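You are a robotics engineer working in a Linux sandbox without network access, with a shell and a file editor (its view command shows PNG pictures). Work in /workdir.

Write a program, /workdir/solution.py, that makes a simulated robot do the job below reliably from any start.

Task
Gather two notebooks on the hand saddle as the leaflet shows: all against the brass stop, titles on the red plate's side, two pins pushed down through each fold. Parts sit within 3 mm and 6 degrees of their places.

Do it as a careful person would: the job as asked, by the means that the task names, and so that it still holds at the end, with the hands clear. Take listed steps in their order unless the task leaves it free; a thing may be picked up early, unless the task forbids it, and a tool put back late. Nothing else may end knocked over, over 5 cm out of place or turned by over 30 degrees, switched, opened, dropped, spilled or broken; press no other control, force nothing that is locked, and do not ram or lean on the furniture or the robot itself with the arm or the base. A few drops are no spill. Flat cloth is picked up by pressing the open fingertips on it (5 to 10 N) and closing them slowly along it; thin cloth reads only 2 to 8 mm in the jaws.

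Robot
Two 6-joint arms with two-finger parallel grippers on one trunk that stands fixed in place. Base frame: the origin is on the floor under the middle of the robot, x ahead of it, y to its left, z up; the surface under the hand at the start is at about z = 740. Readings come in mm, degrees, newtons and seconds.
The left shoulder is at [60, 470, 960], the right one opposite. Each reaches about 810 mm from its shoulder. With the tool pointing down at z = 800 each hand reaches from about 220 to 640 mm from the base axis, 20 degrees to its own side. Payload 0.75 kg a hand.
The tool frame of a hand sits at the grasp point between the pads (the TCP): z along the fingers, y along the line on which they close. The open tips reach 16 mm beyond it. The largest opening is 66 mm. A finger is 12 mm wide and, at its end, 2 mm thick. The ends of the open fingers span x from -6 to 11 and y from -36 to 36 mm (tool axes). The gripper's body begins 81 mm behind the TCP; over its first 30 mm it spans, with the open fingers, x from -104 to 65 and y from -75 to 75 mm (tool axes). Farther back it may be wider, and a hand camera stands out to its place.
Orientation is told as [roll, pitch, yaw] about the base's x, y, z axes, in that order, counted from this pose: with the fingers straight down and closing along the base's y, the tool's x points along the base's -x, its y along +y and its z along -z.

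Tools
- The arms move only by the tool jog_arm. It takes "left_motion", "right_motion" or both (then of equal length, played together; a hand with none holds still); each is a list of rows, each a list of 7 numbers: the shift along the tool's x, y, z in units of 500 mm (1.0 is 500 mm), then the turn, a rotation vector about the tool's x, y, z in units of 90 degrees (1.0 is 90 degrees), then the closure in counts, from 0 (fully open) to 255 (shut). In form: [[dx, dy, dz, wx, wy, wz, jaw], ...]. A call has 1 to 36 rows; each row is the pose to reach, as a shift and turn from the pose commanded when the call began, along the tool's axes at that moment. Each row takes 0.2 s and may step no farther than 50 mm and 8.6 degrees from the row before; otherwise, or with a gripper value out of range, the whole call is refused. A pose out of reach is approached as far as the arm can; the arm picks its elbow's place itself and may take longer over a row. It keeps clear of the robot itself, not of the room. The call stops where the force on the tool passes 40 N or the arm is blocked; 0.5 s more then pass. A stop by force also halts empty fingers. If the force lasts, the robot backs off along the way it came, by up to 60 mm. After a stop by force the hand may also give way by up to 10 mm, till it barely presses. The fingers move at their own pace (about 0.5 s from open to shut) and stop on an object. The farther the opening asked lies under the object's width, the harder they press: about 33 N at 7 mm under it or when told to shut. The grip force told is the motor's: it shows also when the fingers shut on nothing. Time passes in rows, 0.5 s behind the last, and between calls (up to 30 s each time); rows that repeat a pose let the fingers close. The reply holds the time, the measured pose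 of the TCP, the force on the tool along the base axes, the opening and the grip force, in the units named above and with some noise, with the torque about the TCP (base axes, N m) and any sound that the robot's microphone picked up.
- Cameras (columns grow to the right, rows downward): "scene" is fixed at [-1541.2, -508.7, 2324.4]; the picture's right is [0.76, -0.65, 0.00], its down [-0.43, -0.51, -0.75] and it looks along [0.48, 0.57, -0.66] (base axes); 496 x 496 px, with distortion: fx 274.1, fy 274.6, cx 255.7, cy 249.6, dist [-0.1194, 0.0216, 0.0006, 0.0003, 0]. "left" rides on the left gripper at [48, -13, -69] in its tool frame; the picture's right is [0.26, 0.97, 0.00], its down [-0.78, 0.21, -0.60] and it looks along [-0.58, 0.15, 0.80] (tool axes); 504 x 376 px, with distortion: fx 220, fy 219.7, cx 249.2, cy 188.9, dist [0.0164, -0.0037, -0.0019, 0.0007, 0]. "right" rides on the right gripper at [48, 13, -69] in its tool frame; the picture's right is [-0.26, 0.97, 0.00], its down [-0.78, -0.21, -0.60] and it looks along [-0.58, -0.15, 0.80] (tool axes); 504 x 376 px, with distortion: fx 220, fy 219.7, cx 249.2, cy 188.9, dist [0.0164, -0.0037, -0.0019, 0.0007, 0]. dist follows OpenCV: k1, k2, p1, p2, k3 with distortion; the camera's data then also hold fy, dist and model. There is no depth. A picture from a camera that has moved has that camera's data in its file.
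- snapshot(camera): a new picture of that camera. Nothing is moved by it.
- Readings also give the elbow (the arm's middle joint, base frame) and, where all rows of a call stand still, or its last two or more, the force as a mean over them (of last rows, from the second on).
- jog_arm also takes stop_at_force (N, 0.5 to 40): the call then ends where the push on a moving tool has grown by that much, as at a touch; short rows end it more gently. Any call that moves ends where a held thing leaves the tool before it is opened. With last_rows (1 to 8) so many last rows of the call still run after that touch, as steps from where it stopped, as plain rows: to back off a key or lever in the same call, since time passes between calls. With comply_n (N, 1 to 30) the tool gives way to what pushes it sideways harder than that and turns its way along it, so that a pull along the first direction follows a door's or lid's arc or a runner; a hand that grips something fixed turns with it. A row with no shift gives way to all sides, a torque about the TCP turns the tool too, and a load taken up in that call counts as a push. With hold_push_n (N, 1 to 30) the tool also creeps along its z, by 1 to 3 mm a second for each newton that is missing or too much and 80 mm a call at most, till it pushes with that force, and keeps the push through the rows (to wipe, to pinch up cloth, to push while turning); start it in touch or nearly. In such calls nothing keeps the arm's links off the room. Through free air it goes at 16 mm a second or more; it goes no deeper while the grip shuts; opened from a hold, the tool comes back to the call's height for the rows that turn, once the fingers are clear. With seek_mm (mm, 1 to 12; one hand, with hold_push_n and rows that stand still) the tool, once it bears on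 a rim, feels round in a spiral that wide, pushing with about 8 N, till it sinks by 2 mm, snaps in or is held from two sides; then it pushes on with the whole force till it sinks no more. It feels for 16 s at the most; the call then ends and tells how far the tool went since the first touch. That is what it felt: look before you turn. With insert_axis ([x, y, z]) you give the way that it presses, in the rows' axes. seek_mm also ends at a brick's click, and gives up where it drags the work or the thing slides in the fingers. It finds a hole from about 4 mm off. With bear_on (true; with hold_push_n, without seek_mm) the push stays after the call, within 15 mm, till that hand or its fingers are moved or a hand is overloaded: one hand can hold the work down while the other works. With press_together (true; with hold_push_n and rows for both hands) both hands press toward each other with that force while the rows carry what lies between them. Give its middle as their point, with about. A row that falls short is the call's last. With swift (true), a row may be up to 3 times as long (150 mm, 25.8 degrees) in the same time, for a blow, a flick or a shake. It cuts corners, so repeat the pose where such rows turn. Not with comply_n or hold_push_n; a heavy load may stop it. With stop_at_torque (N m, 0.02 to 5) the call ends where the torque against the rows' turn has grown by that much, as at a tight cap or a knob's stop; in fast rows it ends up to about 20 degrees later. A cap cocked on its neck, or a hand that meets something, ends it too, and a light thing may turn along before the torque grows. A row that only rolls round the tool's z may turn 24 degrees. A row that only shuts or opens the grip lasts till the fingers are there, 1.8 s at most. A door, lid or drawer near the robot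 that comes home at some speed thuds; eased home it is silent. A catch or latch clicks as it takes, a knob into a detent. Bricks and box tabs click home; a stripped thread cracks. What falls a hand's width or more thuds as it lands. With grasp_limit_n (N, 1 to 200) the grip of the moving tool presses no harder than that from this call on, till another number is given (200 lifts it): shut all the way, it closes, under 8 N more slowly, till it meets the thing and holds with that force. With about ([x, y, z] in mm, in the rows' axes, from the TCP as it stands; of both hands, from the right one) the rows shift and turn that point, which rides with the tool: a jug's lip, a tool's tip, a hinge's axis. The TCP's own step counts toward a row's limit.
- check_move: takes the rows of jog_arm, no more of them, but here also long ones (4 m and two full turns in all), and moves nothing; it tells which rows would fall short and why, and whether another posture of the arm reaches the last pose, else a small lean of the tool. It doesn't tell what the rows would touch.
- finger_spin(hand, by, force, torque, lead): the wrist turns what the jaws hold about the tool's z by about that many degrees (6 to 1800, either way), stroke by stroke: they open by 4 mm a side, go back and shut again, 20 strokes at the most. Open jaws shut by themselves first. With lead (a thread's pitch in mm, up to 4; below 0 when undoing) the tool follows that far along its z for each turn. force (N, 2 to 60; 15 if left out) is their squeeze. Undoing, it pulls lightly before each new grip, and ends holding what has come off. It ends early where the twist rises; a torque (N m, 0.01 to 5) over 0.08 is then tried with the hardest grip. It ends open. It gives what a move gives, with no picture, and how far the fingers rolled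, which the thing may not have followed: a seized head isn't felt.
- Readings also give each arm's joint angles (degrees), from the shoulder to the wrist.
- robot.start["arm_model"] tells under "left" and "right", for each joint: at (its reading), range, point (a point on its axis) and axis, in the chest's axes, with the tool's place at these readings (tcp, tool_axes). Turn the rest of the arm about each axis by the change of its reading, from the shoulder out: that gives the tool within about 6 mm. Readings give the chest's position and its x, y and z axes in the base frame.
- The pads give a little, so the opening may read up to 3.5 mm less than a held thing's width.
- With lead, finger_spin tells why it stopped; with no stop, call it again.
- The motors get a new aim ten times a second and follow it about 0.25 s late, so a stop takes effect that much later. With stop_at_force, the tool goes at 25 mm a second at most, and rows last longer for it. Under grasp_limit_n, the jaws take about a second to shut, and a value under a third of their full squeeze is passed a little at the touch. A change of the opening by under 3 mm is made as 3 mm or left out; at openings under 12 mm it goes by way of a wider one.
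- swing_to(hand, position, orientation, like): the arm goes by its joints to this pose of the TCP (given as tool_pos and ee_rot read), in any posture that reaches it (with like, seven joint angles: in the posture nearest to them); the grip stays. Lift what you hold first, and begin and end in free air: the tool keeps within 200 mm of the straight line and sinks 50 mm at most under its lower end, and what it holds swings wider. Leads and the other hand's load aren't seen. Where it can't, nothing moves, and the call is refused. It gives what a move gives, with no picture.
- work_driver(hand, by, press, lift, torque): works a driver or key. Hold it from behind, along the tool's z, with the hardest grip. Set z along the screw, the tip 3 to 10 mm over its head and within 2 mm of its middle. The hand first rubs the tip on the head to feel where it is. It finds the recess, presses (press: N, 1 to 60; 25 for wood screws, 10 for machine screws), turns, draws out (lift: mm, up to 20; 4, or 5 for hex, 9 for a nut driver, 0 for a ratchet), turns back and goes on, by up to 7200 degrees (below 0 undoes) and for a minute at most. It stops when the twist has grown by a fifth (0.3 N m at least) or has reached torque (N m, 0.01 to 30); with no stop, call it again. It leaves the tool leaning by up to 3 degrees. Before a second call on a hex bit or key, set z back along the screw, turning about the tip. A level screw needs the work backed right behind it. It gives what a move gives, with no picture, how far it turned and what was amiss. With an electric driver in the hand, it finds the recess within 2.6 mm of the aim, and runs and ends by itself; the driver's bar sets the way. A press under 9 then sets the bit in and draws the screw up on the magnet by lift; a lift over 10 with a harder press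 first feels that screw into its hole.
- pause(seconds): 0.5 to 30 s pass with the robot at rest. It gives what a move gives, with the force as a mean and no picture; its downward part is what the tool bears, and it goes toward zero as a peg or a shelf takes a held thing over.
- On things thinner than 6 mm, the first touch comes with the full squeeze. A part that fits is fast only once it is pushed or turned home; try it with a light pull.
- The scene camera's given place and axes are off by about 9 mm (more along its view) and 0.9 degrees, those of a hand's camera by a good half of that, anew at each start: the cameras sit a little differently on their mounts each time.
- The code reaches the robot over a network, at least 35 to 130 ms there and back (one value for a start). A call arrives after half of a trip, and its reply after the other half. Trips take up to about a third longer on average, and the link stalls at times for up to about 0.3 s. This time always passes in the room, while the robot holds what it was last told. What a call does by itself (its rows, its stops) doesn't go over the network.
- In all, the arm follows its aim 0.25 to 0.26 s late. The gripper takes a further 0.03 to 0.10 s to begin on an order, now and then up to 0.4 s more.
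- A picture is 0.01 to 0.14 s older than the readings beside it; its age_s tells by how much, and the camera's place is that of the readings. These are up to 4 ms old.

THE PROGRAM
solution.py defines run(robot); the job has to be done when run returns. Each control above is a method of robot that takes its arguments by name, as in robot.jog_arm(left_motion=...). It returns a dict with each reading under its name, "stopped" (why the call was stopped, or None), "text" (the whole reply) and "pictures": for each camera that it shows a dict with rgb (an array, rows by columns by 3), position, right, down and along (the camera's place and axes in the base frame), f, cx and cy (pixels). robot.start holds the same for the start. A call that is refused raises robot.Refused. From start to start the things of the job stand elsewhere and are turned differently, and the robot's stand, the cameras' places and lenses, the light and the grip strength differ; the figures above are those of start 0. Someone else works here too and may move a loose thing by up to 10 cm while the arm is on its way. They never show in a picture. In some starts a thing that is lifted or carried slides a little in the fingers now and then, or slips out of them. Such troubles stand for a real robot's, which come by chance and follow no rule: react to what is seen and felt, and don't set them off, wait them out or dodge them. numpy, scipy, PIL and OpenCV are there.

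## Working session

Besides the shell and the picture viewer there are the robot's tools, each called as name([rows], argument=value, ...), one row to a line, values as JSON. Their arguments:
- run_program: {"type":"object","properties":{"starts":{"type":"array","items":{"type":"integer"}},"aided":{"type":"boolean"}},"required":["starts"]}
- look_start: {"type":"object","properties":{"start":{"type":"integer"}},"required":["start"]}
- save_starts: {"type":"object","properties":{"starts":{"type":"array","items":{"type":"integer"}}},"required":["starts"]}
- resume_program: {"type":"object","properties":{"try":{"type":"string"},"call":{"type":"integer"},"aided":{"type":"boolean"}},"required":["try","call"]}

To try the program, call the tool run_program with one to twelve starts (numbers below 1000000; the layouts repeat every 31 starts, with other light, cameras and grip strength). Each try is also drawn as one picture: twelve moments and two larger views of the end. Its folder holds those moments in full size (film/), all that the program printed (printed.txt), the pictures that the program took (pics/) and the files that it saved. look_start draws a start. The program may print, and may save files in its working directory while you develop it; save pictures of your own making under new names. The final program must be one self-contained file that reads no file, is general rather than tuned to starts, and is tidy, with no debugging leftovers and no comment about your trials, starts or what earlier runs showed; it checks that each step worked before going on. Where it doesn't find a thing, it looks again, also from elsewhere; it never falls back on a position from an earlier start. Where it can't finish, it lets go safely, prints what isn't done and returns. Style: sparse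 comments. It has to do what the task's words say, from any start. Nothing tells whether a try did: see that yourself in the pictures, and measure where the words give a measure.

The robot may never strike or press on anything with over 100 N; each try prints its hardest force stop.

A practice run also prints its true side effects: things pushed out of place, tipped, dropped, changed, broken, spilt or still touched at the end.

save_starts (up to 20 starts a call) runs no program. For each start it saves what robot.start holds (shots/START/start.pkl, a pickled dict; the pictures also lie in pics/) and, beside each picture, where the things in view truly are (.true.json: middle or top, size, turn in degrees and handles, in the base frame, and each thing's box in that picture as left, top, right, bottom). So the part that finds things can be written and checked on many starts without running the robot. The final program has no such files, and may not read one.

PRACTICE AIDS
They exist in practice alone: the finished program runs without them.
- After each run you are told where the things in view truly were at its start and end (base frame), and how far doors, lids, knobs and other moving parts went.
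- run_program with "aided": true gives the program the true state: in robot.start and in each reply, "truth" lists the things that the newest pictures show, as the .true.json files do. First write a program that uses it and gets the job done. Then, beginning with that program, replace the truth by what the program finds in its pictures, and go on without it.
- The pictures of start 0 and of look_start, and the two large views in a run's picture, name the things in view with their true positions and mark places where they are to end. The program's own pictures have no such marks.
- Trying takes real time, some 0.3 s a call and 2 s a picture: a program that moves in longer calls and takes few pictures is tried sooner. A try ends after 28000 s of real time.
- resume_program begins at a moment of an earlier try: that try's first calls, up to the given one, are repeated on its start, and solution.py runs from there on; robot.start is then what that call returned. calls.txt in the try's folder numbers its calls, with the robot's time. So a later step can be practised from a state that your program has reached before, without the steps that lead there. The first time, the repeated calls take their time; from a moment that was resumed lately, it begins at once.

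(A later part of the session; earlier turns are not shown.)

```bash
cd /workdir && cat src/c_motion.py
```

```text
# ---------------------------------------------------------------- moving

class Trouble(Exception):
    """A step did not work."""


def expect(condition, trouble):
    if not condition:
        raise Trouble(trouble)


def box_points(corners):
    low, high = corners.min(0), corners.max(0)
    points = grid(*[np.linspace(a, b, int(np.ceil((b - a) / 24)) + 1) for a, b in zip(low, high)])
    return points[((points == low) | (points == high)).any(1)]


BODY = np.concatenate([box_points(box) for box in BODY_BOXES])
HAND_HULLS = [hull(box) for box in BODY_BOXES] + [hull(np.concatenate(finger_hulls(36)))]
FOREARM_HULL = hull(grid((-45, 45), (-45, 45), (-40, FOREARM)))
PIN_AXIS = grid([0], [0], np.linspace(-PIN_LENGTH, 0, 5))
FOLD_RIM = np.concatenate([leaf_points(np.linspace(-70, 70, 8), (0, 43, 86)), leaf_points((-70, 70), (21, 65))])


def finger_points(opening):
    pieces = finger_hulls(opening)
    blades = [piece[:4] + t * (piece[4:] - piece[:4]) for piece in pieces[::2] for t in np.linspace(0, 1, 9)]
    return np.concatenate(blades + pieces[1::2])


def arm_points(hand, tool):
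    """Points along the forearm's underside."""
    _, elbow, wrist, _ = links(hand, joints(hand, tool))
    return np.linspace(elbow[:3, 3], wrist[:3, 3], 8) - (0, 0, 40)


def arm_solids(hand, tool):
    return [(tool, h) for h in HAND_HULLS] + [(links(hand, joints(hand, tool))[1], FOREARM_HULL)]


class Obstacles:
    def __init__(self, solids):
        planes = [np.c_[h[:, :3] @ m[:3, :3].T, h[:, 3] - h[:, :3] @ m[:3, :3].T @ m[:3, 3]] for m, h in solids]
        self.starts = np.cumsum([0] + [len(p) for p in planes[:-1]])
        self.planes = np.concatenate(planes)

    def distance(self, points):
        return np.maximum.reduceat(points @ self.planes[:, :3].T + self.planes[:, 3], self.starts, 1).min()


def sweep(hand, start, goal):
    """Poses on an arc about the shoulder, with the tool turning about the vertical the way that its wrist allows."""
    centre = shoulder(hand) * (1, 1, 0)
    a, b = (np.array([np.hypot(*p[:2]), np.arctan2(p[1], p[0]), p[2]]) for p in (start[:3, 3] - centre, goal[:3, 3] - centre))
    change = goal[:3, :3] @ start[:3, :3].T
    yaw = np.degrees(np.arctan2(change[1, 0] - change[0, 1], change[0, 0] + change[1, 1]))
    options = []
    for whole in (yaw, yaw - np.copysign(360, yaw)):
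        rest = Rotation.from_matrix(turn(2, -whole)[:3, :3] @ change).as_rotvec()
        count = int(max(np.linalg.norm(goal[:3, 3] - start[:3, 3]) / 15, abs(whole) / 4, np.linalg.norm(rest) * 20)) + 2
        path = []
        for t in np.linspace(0, 1, count):
            radius, angle, z = a + t * (b - a)
            rot = turn(2, t * whole)[:3, :3] @ Rotation.from_rotvec(t * rest).as_matrix() @ start[:3, :3]
            path.append(within_reach(hand, pose(rot, centre + (radius * np.cos(angle), radius * np.sin(angle), z))))
        q = joints(hand, np.array(path))
        options.append((max(np.abs(np.diff(q, axis=0)).max(), 12) + 100 * (q > JOINT_HIGH).any(), abs(whole), path))
    if min(option[0] for option in options) < 20:
        return min(options, key=lambda option: option[:2])[2]
    ends = joints(hand, np.array([within_reach(hand, start), within_reach(hand, goal)]))
    return [forward(hand, q) for q in np.linspace(*ends, int(np.abs(ends[1] - ends[0]).max() / 3) + 2)]


def line(start, goal):
    step = untwist(inv(start) @ goal)
    count = int(max(np.linalg.norm(step[3:]) / 8, np.linalg.norm(step[:3]) / 3)) + 2
    return [blend(start, goal, t) for t in np.linspace(0, 1, count)]


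def raised(m, height):
    return shift(z=height) @ m


class Arm:
    """One arm. Its joints rest within a band of friction round their command, so commands lead by that much."""

    SAG = np.array([0, 0.16, 0.14, 0, 0.3, 0])
    BAND, BAND_LOAD = np.array([0.19, 0.1, 0.18, 0.18, 0.3, 0.18]), np.array([0, 0.11, 0.035, 0, 0, 0])

    def __init__(self, robot, scene, hand):
        self.robot, self.scene, self.hand = robot, scene, hand
        self.nominal_mount = inv(read_pose(robot.start, hand)) @ camera_pose(robot.start["pictures"][hand])
        self.command, self.bias, self.jaw, self.held = None, np.zeros(6), 0, None
        self.read(robot.start)

    def read(self, reply):
        self.reply = reply
        for hand in HANDS:
            self.scene.readings[hand] = joints(hand, read_pose(reply, hand))
            self.scene.openings[hand] = reply[hand + "_opening"]
        return reply

    @property
    def q(self):
        return self.scene.readings[self.hand]

    @property
    def tool(self):
        return self.scene.tool(self.hand)

    @property
    def opening(self):
        return self.scene.openings[self.hand]

    @property
    def force(self):
        return np.array(self.reply[self.hand + "_wrist_force"])

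    def friction(self, q):
        """Middle and half width of the band in which reading minus command lies."""
        load = gravity_load(self.hand, q)
        return self.SAG * load + self.bias, self.BAND + self.BAND_LOAD * np.abs(load)

    def snap(self):
        picture = self.robot.snapshot(camera=self.hand)["pictures"][self.hand]
        self.scene.readings[self.hand] = joints(self.hand, camera_pose(picture) @ inv(self.nominal_mount))
        view = View(self.hand, picture, dict(self.scene.readings), dict(self.scene.openings))
        if self.hand in self.scene.mounts:
            view.mask_fingers(self.scene.mounts[self.hand])
        return view

    def swing(self, m):
        angles = Rotation.from_matrix((m @ inv(DOWN))[:3, :3]).as_euler("xyz", degrees=True)
        q = joints(self.hand, m)
        self.read(self.robot.swing_to(hand=self.hand, position=m[:3, 3].tolist(), orientation=angles.tolist(),
                                      like=np.insert(q, 2, 0).tolist()))
        self.command = q

    def play(self, commands, **options):
        """Sends joint commands as rows; tells whether they all ran."""
        poses, last = [], self.command
        for q in commands:
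            step = untwist(inv(forward(self.hand, last)) @ forward(self.hand, q))
            count = int(max(np.linalg.norm(step[:3]) / 8, np.linalg.norm(step[3:]) / 46)) + 1
            poses += list(np.linspace(last, q, count + 1)[1:])
            last = q
        for first in range(0, len(poses), 36):
            back, part = inv(forward(self.hand, self.command)), poses[first:first + 36]
            steps = [untwist(back @ forward(self.hand, q)) for q in part]
            rows = [(s[3:] / 500).tolist() + (s[:3] / 90).tolist() + [self.jaw] for s in steps]
            self.read(self.robot.jog_arm(**{self.hand + "_motion": rows}, **options))
            self.command = part[-1]
            if self.reply["stopped"]:
                self.command = self.q - self.friction(self.q)[0]
                return False
        return True

    def follow(self, path, speed=1.0, free=True, **options):
        """Moves through true tool poses; speed 1 is about 130 mm or 33 degrees a second."""
        track = np.array([self.q] + [self.scene.joints_for(self.hand, within_reach(self.hand, m)) for m in path[1:]])
        steps = [untwist(inv(a) @ b) for a, b in zip(path, path[1:])]
        run = np.r_[0, np.cumsum([max(np.linalg.norm(s[3:]) / 26, np.linalg.norm(s[:3]) / 6.5) + 1e-6 for s in steps])]
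        count = int(run[-1] / speed) + 2
        ease = np.linspace(0, 1, count + 1)
        ease -= np.sin(2 * np.pi * ease) / (2 * np.pi) * min(0.6, 3 / count)
        track = np.array([np.interp(ease * run[-1], run, column) for column in track.T]).T
        way, mark, commands = np.zeros(6), self.q.copy(), []
        middle, band = self.friction(self.q)
        lead = np.clip((self.command - self.q + middle) / band, -1, 1)
        for q in track[1:]:
            moved = np.abs(q - mark) > 0.06
            way[moved] = lead[moved] = np.sign(q - mark)[moved]
            mark[moved] = q[moved]
            middle, band = self.friction(q)
            commands.append(q - middle + band * lead)
        before = self.q
        if not self.play(commands + commands[-1:], **options):
            return False
        if free and stretch(self.hand, path[-1]) < 590:
            self.bias += np.where((np.abs(self.q - before) > 1) & (way != 0), 0.25 * (self.q - track[-1]), 0)
        return True

    def go(self, goal, speed=1.0, **options):
        return self.follow(line(self.tool, goal), speed, **options)

    def step(self, change, moved):
        """Turns the joints by small angles and leaves the command in the middle of their friction."""
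        target = self.q + change
        middle, band = self.friction(target)
        done = self.play([target - middle + band * np.sign(change)] * 3 + [target - middle])
        self.bias += np.where(moved & done, 0.3 * np.clip(self.q - target, -0.5, 0.5), 0)
        return done

    def trim(self, goal, point=TIP, tolerance=(1.0, 1.0, 2.5), tries=4):
        """Small joint steps that bring a point of the tool to its goal; returns what is left."""
        scale = np.r_[1.6 / np.array(tolerance), np.full(3, 0.6)]

        def error(m):
            return scale * np.r_[apply(m, point), Rotation.from_matrix(m[:3, :3] @ goal[:3, :3].T).as_rotvec(degrees=True)]

        for attempt in range(tries + 1):
            tool = self.tool
            miss = apply(goal, point) - apply(tool, point)
            if attempt == tries or np.linalg.norm(miss / tolerance) < 1:
                break
            jac = np.array([error(self.scene.tool(self.hand, self.q + d * 0.01)) - error(tool) for d in np.eye(6)]).T * 100
            wanted, used = error(goal) - error(tool), np.array([1, abs(miss[2]) > 1.3 * tolerance[2], 1, 1, 1, 1], float)
            for _ in range(2):
                change = used * np.linalg.solve((jac * used).T @ (jac * used) + np.eye(6), (jac * used).T @ wanted)
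                used *= np.abs(change) > 0.04
            if not self.step(change * used, np.arange(6) != 1):
                break
        return miss

    def sink(self, depth):
        """Lowers the tool by the shoulder alone, the steadiest way to go straight down at the shoulder's height."""
        lever = np.linalg.norm((self.tool[:3, 3] - shoulder(self.hand))[:2])
        middle, band = self.friction(self.q)
        command = self.q - middle
        command[1] += band[1] + np.degrees(depth / lever)
        return self.play([command] * 2)

    def grip(self, opening, force=None):
        self.jaw = int(round(255 * (1 - opening / OPEN)))
        self.play([self.command] * (7 if force else 3), **({"grasp_limit_n": force} if force else {}))

    def points(self):
        """The hand and what it holds, in the tool's frame."""
        parts = [BODY, finger_points(self.opening)]
        if self.held:
            parts.append(apply(self.held.local, PIN_AXIS if self.held.kind == "pin" else FOLD_RIM))
        return np.concatenate(parts)

    def travel(self, goal, speed=1.0):
        """Up, over and down to the goal, as low as is safe."""
        start, points = self.tool, self.points()
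        other = HANDS[self.hand == "left"]
        obstacles = Obstacles(self.scene.solids([self.held]) + arm_solids(other, self.scene.tool(other)))
        for height in range(860, 1101, 20):
            ends = [raised(m, max(height - m[2, 3], 0)) for m in (start, goal)]
            over = sweep(self.hand, *ends)
            if all(obstacles.distance(np.r_[apply(m, points), arm_points(self.hand, m)]) > 28 for m in over):
                break
        if not self.follow(line(start, ends[0])[:-1] + over + line(ends[1], goal)[1:], speed):
            raise Trouble(f"the {self.hand} arm was stopped on its way")
```

```bash
cd /workdir && cat src/d_plan.py src/e_job.py
```

```text
# ---------------------------------------------------------------- choosing grasps

PINCH_DEPTH = 18.0
FOLD_OPENING = 56.0


def strain(hand, tools, margin=0):
    """How awkward each tool pose is; infinite where the arm cannot take it."""
    q, reach = joints(hand, tools), stretch(hand, tools) + margin
    room = np.minimum(q - JOINT_LOW, JOINT_HIGH - q).min(-1)
    cost = (np.maximum(reach - 575, 0) / 16) ** 2 + (np.maximum(20 - room, 0) / 10) ** 2
    return np.where((reach < REACH) & (room > 6), cost, np.inf)


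def fold_grasps():
    """Tool poses in a fold's frame, and what speaks against each."""
    rows = grid(np.arange(-60, 61, 5), np.arange(-20, 21, 4), np.arange(-45, 46, 15), (0, 180))
    poses = np.array([shift(offset, 0, FOLD_HEIGHT - PINCH_DEPTH) @ turn(0, across) @ turn(1, along) @ turn(2, side)
                      @ DOWN @ shift(*-TIP) for along, across, offset, side in rows])
    return poses, (rows[:, 0] / 28) ** 2 + (rows[:, 1] / 7) ** 2 + (rows[:, 2] / 28) ** 2


GRASPS, GRASP_COSTS = fold_grasps()


def clearance(hand, tool, opening, obstacles, others):
    """Least room round the hand: the body to everything, the fingers to all but what they work on."""
    body = np.r_[apply(tool, BODY), arm_points(hand, tool)]
    return min(obstacles.distance(body) - 4, others.distance(apply(tool, finger_points(opening))))


def crowding(room):
    return np.inf if room < 5 else (max(18 - room, 0) / 7) ** 2


def plan_carry(scene, fold, start, goals, hands=HANDS, bound=14.0):
    """The cheapest cost, hand, grasp and goal that take a fold from start to one of the goals."""
    saddle, on_saddle = scene.things[1], goals[0][2, 3] > BOARD_Z + 20
    rest = Obstacles(scene.solids([fold]))
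    beside = Obstacles([solid for solid in scene.solids([fold] + [t for t in scene.things if t.parent is saddle])
                        if solid[1] is not saddle.shape.hulls[1]])
    own = Obstacles([(np.eye(4), fold.shape.hulls[0])])
    options = []
    for hand in hands:
        pick = GRASP_COSTS + strain(hand, start @ GRASPS)
        for goal in goals:
            cost = pick + strain(hand, goal @ GRASPS)
            if on_saddle:
                stop = apply(inv(goal), scene.frame(saddle)[:3, 3])
                cost = cost + 1.2 * (GRASPS[:, 0, 0] * stop[0] < 0)
            options += [(cost[k], hand, k, goal) for k in np.argsort(cost)[:400] if cost[k] < bound]
    best = (bound, None, None, None)
    for cost, hand, k, goal in sorted(options, key=lambda option: option[0]):
        if cost >= best[0]:
            break
        cost += crowding(own.distance(apply(GRASPS[k], BODY)) + 2)
        for place in (start, goal):
            if cost < best[0]:
                cost += crowding(clearance(hand, place @ GRASPS[k], FOLD_OPENING, rest, beside))
        if cost < best[0]:
            best = (cost, hand, GRASPS[k], goal)
    return best


def plan_relay(scene, fold, goals):
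    """As plan_carry, but to a free place on the board from which the fold can reach a goal."""
    start, board = scene.frame(fold), scene.frame(scene.things[0])
    rest = Obstacles([solid for solid in scene.solids([fold, scene.things[0]]) if solid[1] is not TABLE])
    few, few_costs = GRASPS[GRASP_COSTS < 4], GRASP_COSTS[GRASP_COSTS < 4]
    picks = {hand: few_costs + strain(hand, start @ few) for hand in HANDS}
    ends = {hand: np.min([GRASP_COSTS + strain(hand, goal @ GRASPS) for goal in goals], 0) for hand in HANDS}
    likely = {hand: np.argsort(ends[hand])[:150] for hand in HANDS}
    places = []
    for x, y, yaw in grid(np.arange(-340, 341, 40), np.arange(-115, 116, 38), np.arange(0, 180, 30)):
        place = board @ standing(x, y, yaw, 0)
        rim = apply(place, FOLD_RIM)
        if (np.abs(apply(inv(board), rim)[:, :2]) > (412, 152)).any():
            continue
        room = rest.distance(rim)
        for place in (place, place @ turn(2, 180)) if room > 20 else ():
            first = min((picks[hand] + strain(hand, place @ few)).min() for hand in HANDS)
            second = min((ends[hand][k] + strain(hand, place @ GRASPS[k])).min() for hand, k in likely.items())
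            places.append((first + second + max(50 - room, 0) / 20, place))
    best = (np.inf, None, None, None)
    for guess, place in sorted(places, key=lambda item: item[0])[:10]:
        if guess < best[0]:
            first, second = plan_carry(scene, fold, start, [place]), plan_carry(scene, fold, place, goals, bound=30)
            if first[1] and second[1] and first[0] + second[0] < best[0]:
                best = (first[0] + second[0],) + first[1:]
    return best


PIN_OPENING = 34.0
PIN_GRIP_DEPTH = 12.0


def pin_grasp(azimuth, lean):
    """Tool pose in a pin's frame; the wrist leans toward the azimuth, the camera below it."""
    return shift(z=-PIN_GRIP_DEPTH) @ turn(2, azimuth + 180) @ DOWN @ turn(1, -lean) @ shift(*-TIP)


PIN_LEANS, AZIMUTHS = np.arange(10, 66, 5), np.arange(0, 360, 10)
PIN_GRASPS = np.array([[pin_grasp(azimuth, lean) for azimuth in AZIMUTHS] for lean in PIN_LEANS])


def best_pin_grasp(scene, hand, pin, place, row, rise, margin):
    """Cost and tool pose for holding a pin at this place, and up to rise above it, with one of the leans."""
    tools, rest = place @ PIN_GRASPS[row], Obstacles(scene.solids([pin]))
    beside = Obstacles(scene.solids([pin] + [t for t in scene.things if t.kind in ("section", "cover") and t.parent]))
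    costs = np.maximum(strain(hand, tools, margin), strain(hand, raised(tools, rise), margin))
    costs = costs + stretch(hand, tools) / 60 - min(stretch(hand, tools)) / 60
    best = (np.inf, None)
    for k in np.argsort(costs):
        if costs[k] >= best[0]:
            break
        best = min(best, (costs[k] + crowding(clearance(hand, tools[k], PIN_OPENING, rest, beside) + 3), tools[k]),
                   key=lambda option: option[0])
    return best


def plan_pin(scene, pins, seat, hands=HANDS):
    """The cheapest cost, hand, pin and tool poses for taking it and for pushing it into the seat."""
    best = (np.inf, None, None, None, None)
    for hand in hands:
        for row, lean in enumerate(PIN_LEANS):
            cost, push = best_pin_grasp(scene, hand, None, seat, row, 50, 12)
            cost += ((lean - 20) / 20) ** 2
            for pin in pins if cost < best[0] else ():
                more, take = best_pin_grasp(scene, hand, pin, shift(*scene.frame(pin)[:3, 3]), row, 25, 0)
                if cost + more < best[0]:
                    best = (cost + more, hand, pin, take, push)
    return best


def viewpoint(scene, hand, target, wish, distance, solids=()):
    """A free tool pose whose camera sees the target, from about the direction that wish rates lowest."""
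    rows = grid(np.arange(0, 360, 15), (12, 24, 38, 52, 66, 80, 89), (0.85, 1, 1.25, 1.6, 2), np.arange(0, 360, 30))
    aim = Rotation.from_euler("ZYZ", np.c_[rows[:, 0], 270 - rows[:, 1], rows[:, 3]], degrees=True).as_matrix()
    toward = -aim[:, :, 2]
    cameras = np.tile(np.eye(4), (len(rows), 1, 1))
    cameras[:, :3, :3], cameras[:, :3, 3] = aim @ turn(0, -10)[:3, :3], target + toward * rows[:, 2:3] * distance
    tools = cameras @ inv(scene.mounts[hand])
    costs = wish(toward) + strain(hand, tools) + (np.log(rows[:, 2]) / 0.3) ** 2
    costs += np.linalg.norm(joints(hand, tools) - scene.readings[hand], axis=1) / 120 + 1.5 * (tools[:, 2, 2] > -0.35)
    obstacles = Obstacles(scene.solids() + list(solids))
    screens, points = Obstacles(list(solids)) if solids else None, np.r_[BODY, finger_points(OPEN)]
    for k in np.argsort(costs)[:min(np.isfinite(costs).sum(), 1500)]:
        if obstacles.distance(np.r_[apply(tools[k], points), arm_points(hand, tools[k])]) < 32:
            continue
        if screens and screens.distance(np.linspace(cameras[k, :3, 3], target, 15)[:-2]) < 6:
            continue
        return tools[k]
    return None

# ---------------------------------------------------------------- the job

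LAYERS = (("section", "white", "white"), ("section", "yellow", "yellow"), ("section", "blue", "blue"),
          ("cover", "teal", "purple"))
SEAT_HEIGHTS = (41.0, 45.0, 49.0, 53.0)
FOLD_CENTRE = STOP_HALF + FOLD_LENGTH / 2
HOLE_Z, PIN_SEAT_Z = SEAT_HEIGHTS[-1] + FOLD_HEIGHT, 157.0
FOLD_GRIP = 10
LOOSE = {"saddle": (0.05, 0.05, 2, 4, 4, 0.1), "pin": (2, 2, 0, 3, 3, 1), "section": (3, 2, 2, 3, 3, 2),
         "cover": (3, 2, 2, 3, 3, 2)}
FOLD_SLIDE, PIN_SLIDE = (0.2, 1, 0.2, 1.5, 0.1, 1), (1, 1, 0, 0.3, 0.3, 0.3)


def outlooks(hand):
    g = SIDE[hand]
    return [pointing((330, 300 * g, 1090), 5 * g, -10), pointing((480, 330 * g, 1080), 5 * g, -15),
            pointing((400, 330 * g, 1080), -70 * g, -10), pointing((370, 90 * g, 1050), -10 * g)]


def parking(hand):
    return pointing((300, 430 * SIDE[hand], 1080), 0)


class Job:
    def __init__(self, robot):
        self.robot, self.scene = robot, Scene()
        self.arms = {hand: Arm(robot, self.scene, hand) for hand in HANDS}
        self.board = self.saddle = None
        self.stacks = {-1: [], 1: []}

    def look(self, arm, thing=None, spread=None):
        expect(not arm.held or arm.opening > 6, f"the {arm.held} slipped out")
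        view = arm.snap()
        self.scene.observe(view, [thing])
        if thing:
            self.scene.track(view, thing, spread)
        return view

    def park(self, arm):
        if np.linalg.norm(arm.tool[:3, 3] - parking(arm.hand)[:3, 3]) > 60:
            arm.travel(parking(arm.hand), 1.2)

    def take_over(self, hand):
        self.park(self.arms[HANDS[hand == "left"]])
        return self.arms[hand]

    def survey(self):
        scene, views = self.scene, []
        self.arms["right"].swing(parking("right"))
        for arm in self.arms.values():
            own = []
            for m in outlooks(arm.hand):
                arm.swing(m)
                own.append(arm.snap())
            arm.swing(parking(arm.hand))
            scene.mounts[arm.hand], _ = fit_mount(own, arm.nominal_mount)
            for view in own:
                view.mask_fingers(scene.mounts[arm.hand])
            views += own
        now = dict(scene.readings)
        self.board = scene.add("board", "wood", find_board(scene, views)[0], (0.03, 0.03, 3, 10, 10, 0.1))
        doubt = scene.cov.copy()
        for view in views:
            scene.observe(view)
        for view in views:
            scene.aim(view)
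        wanted = [("saddle", "steel", 1), ("section", "white", 2), ("section", "yellow", 2), ("section", "blue", 2),
                  ("cover", "teal", 1), ("cover", "purple", 1), ("pin", "red", 4)]
        for kind, colour, count in wanted:
            z = BOARD_Z + PIN_LENGTH * (kind == "pin")
            for score, m in search(views, kind, colour, self.board.local[:2, 3], (260, 520), count, z):
                scene.add(kind, colour, m, LOOSE[kind]).score = score
        self.saddle = scene.things[1]
        scene.cov[:len(doubt), :len(doubt)] = doubt
        for view in views:
            scene.observe(view)
        for view in views:
            scene.aim(view)
            for thing in scene.things:
                if thing.kind in ("saddle", "cover"):
                    scene.judge_facing(view, thing)
        scene.readings.update(now)
        note("facing", [round(t.facing, 1) for t in scene.things if t.kind in ("saddle", "cover")], [round(t.score, 1) for t in scene.things[1:]])
        for thing in scene.things:
            if thing.facing < 0:
                scene.turn_round(thing)

    def seat(self, half, layer):
        return shift(half * FOLD_CENTRE, 0, SEAT_HEIGHTS[layer])

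    def goals(self, fold, half, layer):
        place = self.scene.frame(self.saddle) @ self.seat(half, layer)
        return [place] if fold.kind == "cover" else [place, place @ turn(2, 180)]

    def pick_fold(self, arm, fold, grasp):
        scene = self.scene
        arm.jaw = int(255 * (1 - FOLD_OPENING / OPEN))
        arm.travel(raised(scene.frame(fold) @ grasp, 70))
        for height in (32, 0):
            self.look(arm, fold, (1, 1, 1, 2, 2, 1))
            check("pick", self, fold)
            expect(fold.support > 0.55, f"the {fold} is not where it was")
            arm.go(raised(scene.frame(fold) @ grasp, height), 0.5)
        miss = arm.trim(scene.frame(fold) @ grasp, tolerance=(1.5, 1.5, 2.5), tries=2)
        arm.grip(0, FOLD_GRIP)
        note("grip", arm.opening, miss)
        expect(8 < arm.opening < 27, "the grip missed")
        local = inv(arm.tool) @ scene.frame(fold)
        local[1, 3] -= apply(local, (apply(grasp, TIP)[0], 0, FOLD_HEIGHT - PINCH_DEPTH))[1]
        scene.put(fold, local, (3, 2, 2, 1.5, 1.5, 1.5), arm.hand)
        arm.held = fold
        arm.go(raised(arm.tool, 45), 0.5)
        self.look(arm, fold, FOLD_SLIDE)
        check("held", self, fold)

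    def hang(self, arm, fold, half, layer, goal):
        scene = self.scene
        seat = self.seat(half, layer)
        if (inv(scene.frame(self.saddle)) @ goal)[0, 0] < 0:
            seat = seat @ turn(2, 180)

        def tool(gap, height):
            return scene.frame(self.saddle) @ shift(half * gap, 0, height) @ seat @ inv(fold.local)

        arm.travel(tool(22, 105))
        self.look(arm, fold, FOLD_SLIDE)
        check("over", self, fold)
        arm.follow(line(arm.tool, tool(18, 70)) + line(tool(18, 70), tool(12, 30))[1:], 0.5)
        self.look(arm, fold, FOLD_SLIDE)
        check("near", self, fold)
        arm.go(tool(7, 7), 0.3)
        arm.trim(tool(7, 7), tolerance=(1.5, 1.5, 3), tries=1)
        self.look(arm, fold, FOLD_SLIDE)
        check("low", self, fold)
        arm.go(tool(-3, 5), 0.15, free=False)
        self.look(arm, fold, FOLD_SLIDE)
        check("slid", self, fold)
        arm.go(tool(-2, -1), 0.15, free=False)
        self.look(arm, fold, FOLD_SLIDE)
        check("pushed", self, fold)
        arm.grip(FOLD_OPENING)
        arm.held = None
        scene.put(fold, shift(half * 0.5) @ seat, np.zeros(6), self.saddle)
        for lower in self.stacks[half]:
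            lower.tracked = False
        self.stacks[half].append(fold)
        above = raised(arm.tool, 55)
        arm.follow(line(arm.tool, above) + line(above, pose(pos=-half * 40 * scene.frame(self.saddle)[:3, 0]) @ above)[1:], 0.6)
        self.look(arm, fold, (0.5, 0.5, 0.3, 1.5, 0.3, 1.5))
        check("left", self, fold)

    def set_down(self, arm, fold, place):
        arm.travel(raised(place @ inv(fold.local), 40))
        self.look(arm, fold, FOLD_SLIDE)
        arm.go(raised(place @ inv(fold.local), -2), 0.3, free=False)
        arm.grip(FOLD_OPENING)
        arm.held = None
        self.scene.put(fold, place, np.zeros(6))
        arm.go(raised(arm.tool, 60), 0.6)
        self.look(arm, fold, (1, 1, 3, 4, 4, 1))
        check("set", self, fold)

    def gather(self, fold, half, layer):
        scene = self.scene
        for _ in range(4):
            goals = self.goals(fold, half, layer)
            plan = plan_carry(scene, fold, scene.frame(fold), goals, bound=30)
            relay = plan_relay(scene, fold, goals) if plan[0] > 4 else plan
            direct = plan[1] and plan[0] <= relay[0] + 2
            cost, hand, grasp, goal = plan if direct else relay
            note("plan", fold, half, hand, round(plan[0], 1), round(relay[0], 1), describe(grasp))
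            if not hand:
                raise Trouble(f"the {fold} cannot be reached")
            arm = self.take_over(hand)
            self.pick_fold(arm, fold, grasp)
            if direct:
                return self.hang(arm, fold, half, layer, goal)
            self.set_down(arm, fold, goal)

    def pick_pin(self, arm, pin, take):
        scene = self.scene
        grasp = shift(*-scene.frame(pin)[:3, 3]) @ take

        def tool(height):
            return shift(*scene.frame(pin)[:3, 3]) @ raised(grasp, height)

        scene.put(pin, shift(*pin.local[:2, 3], BOARD_Z + PIN_LENGTH), (3, 3, 0, 3, 3, 0.7))
        arm.jaw = int(255 * (1 - PIN_OPENING / OPEN))
        arm.travel(tool(60))
        for height in (28, 0):
            self.look(arm, pin, (1, 1, 0, 1, 1, 0.1))
            check("pick", self, pin)
            expect(pin.support > 0.55, "a pin is not where it was")
            arm.go(tool(height), 0.4)
        self.look(arm, pin, (0.5, 0.5, 0, 0.5, 0.5, 0.1))
        miss = arm.trim(tool(0), tolerance=(0.8, 0.8, 2))
        arm.grip(0, 200)
        note("grip", arm.opening, miss)
        expect(8 < arm.opening < 27, "the grip missed")
        local = inv(arm.tool) @ scene.frame(pin)
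        local[1, 3] -= apply(local, (0, 0, -PIN_GRIP_DEPTH))[1]
        scene.put(pin, local, (3, 3, 0, 1, 1, 1), arm.hand)
        arm.held = pin
        arm.go(raised(arm.tool, 40), 0.2)
        self.look(arm, pin, PIN_SLIDE)
        check("held", self, pin)

    def insert(self, arm, pin, x, push):
        scene, helper = self.scene, self.arms[HANDS[arm.hand == "left"]]

        def hole():
            return apply(scene.frame(self.saddle), (x, 0, HOLE_Z))

        def tool(height):
            held = push @ pin.local
            upright = Rotation.from_rotvec(np.cross(held[:3, 2], (0, 0, 1))).as_matrix() @ held[:3, :3]
            out = hole() - shoulder(arm.hand)
            arc = max(height + 2, 0) * -out[2] * out * (1, 1, 0) / (out[:2] @ out[:2])
            return pose(upright, hole() + arc + (0, 0, PIN_LENGTH + height)) @ inv(pin.local)

        def point():
            return apply(pin.local, (0, 0, -PIN_LENGTH))

        def watch(tag):
            self.look(arm, pin, PIN_SLIDE)
            self.look(helper, pin, np.multiply(PIN_SLIDE, 0.5))
            note(tag, pin.shaft_seen, "tip", apply(inv(scene.frame(self.saddle)) @ arm.tool, point()) - (x, 0, HOLE_Z), arm.force[2])
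            return apply(inv(scene.frame(self.saddle)) @ arm.tool, point()) - (x, 0, HOLE_Z)

        arm.travel(tool(30))
        self.look(arm, pin, PIN_SLIDE)
        own = unit(((push @ scene.mounts[arm.hand])[:3, 3] - hole()) * (1, 1, 0))
        post = viewpoint(scene, helper.hand, hole() + (0, 0, 12), lambda d: (d @ own / 0.3) ** 2 + ((d[:, 2] - 0.35) / 0.25) ** 2,
                         160, arm_solids(arm.hand, tool(0)) + arm_solids(arm.hand, tool(-42)))
        helper.jaw = 0
        helper.travel(post)
        self.look(helper, pin, PIN_SLIDE)
        for attempt in range(7):
            expect(attempt < 6, "a pin does not find its hole")
            arm.go(tool(7), 0.2)
            for _ in range(5):
                off = watch("near")
                height = np.clip(off[2], 4, 7)
                if np.linalg.norm((apply(tool(height), point()) - apply(arm.tool, point())) / (1.1, 1.1, 3)) < 1:
                    break
                arm.trim(tool(height), point(), (0.85, 0.85, 3), 5)
            arm.sink(off[2] + 11)
            off = watch("sunk")
            if off[2] < -6 and abs(off[1]) < 2.9 and abs(off[0]) < 3.5:
                break
            note("MISS")
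        for height in (-25, -47):
            arm.go(tool(height), 0.1, free=False)
        watch("in")
        arm.grip(PIN_OPENING)
        arm.held = None
        scene.put(pin, shift(x, 0, PIN_SEAT_Z), np.zeros(6), self.saddle)
        arm.go(raised(arm.tool, 35), 0.4)
        self.look(arm, pin, (1, 1, 0, 0.7, 0.7, 1.5))
        check("done", self, pin)
        arm.go(raised(arm.tool, 30), 0.6)

    def fasten(self, x):
        scene = self.scene
        pins = [t for t in scene.things if t.kind == "pin" and t.parent is None]
        cost, hand, pin, take, push = plan_pin(scene, pins, scene.frame(self.saddle) @ shift(x, 0, PIN_SEAT_Z))
        note("pin plan", x, hand, round(cost, 1), hand and describe(inv(scene.frame(self.saddle)) @ push))
        if not hand:
            raise Trouble("a hole cannot be reached")
        arm = self.take_over(hand)
        self.pick_pin(arm, pin, take)
        self.insert(arm, pin, x, push)

    def work(self):
        self.survey()
        scene = self.scene
        left_half = 1 if scene.frame(self.saddle)[1, 0] > 0 else -1
        for layer, (kind, *colours) in enumerate(LAYERS):
            for half in (left_half, -left_half)[::1 if layer % 2 else -1]:
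                loose = [t for t in scene.things if t.colour == colours[half > 0] and t.parent is None]
                fold = max(loose, key=lambda t: scene.frame(t)[1, 3] * half * left_half)
                self.gather(fold, half, layer)
        for reach in (FOLD_CENTRE - FOLD_HOLE, FOLD_CENTRE + FOLD_HOLE):
            for half in (left_half, -left_half):
                self.fasten(half * reach)
        for arm in self.arms.values():
            self.park(arm)


def run(robot):
    Job(robot).work()
```

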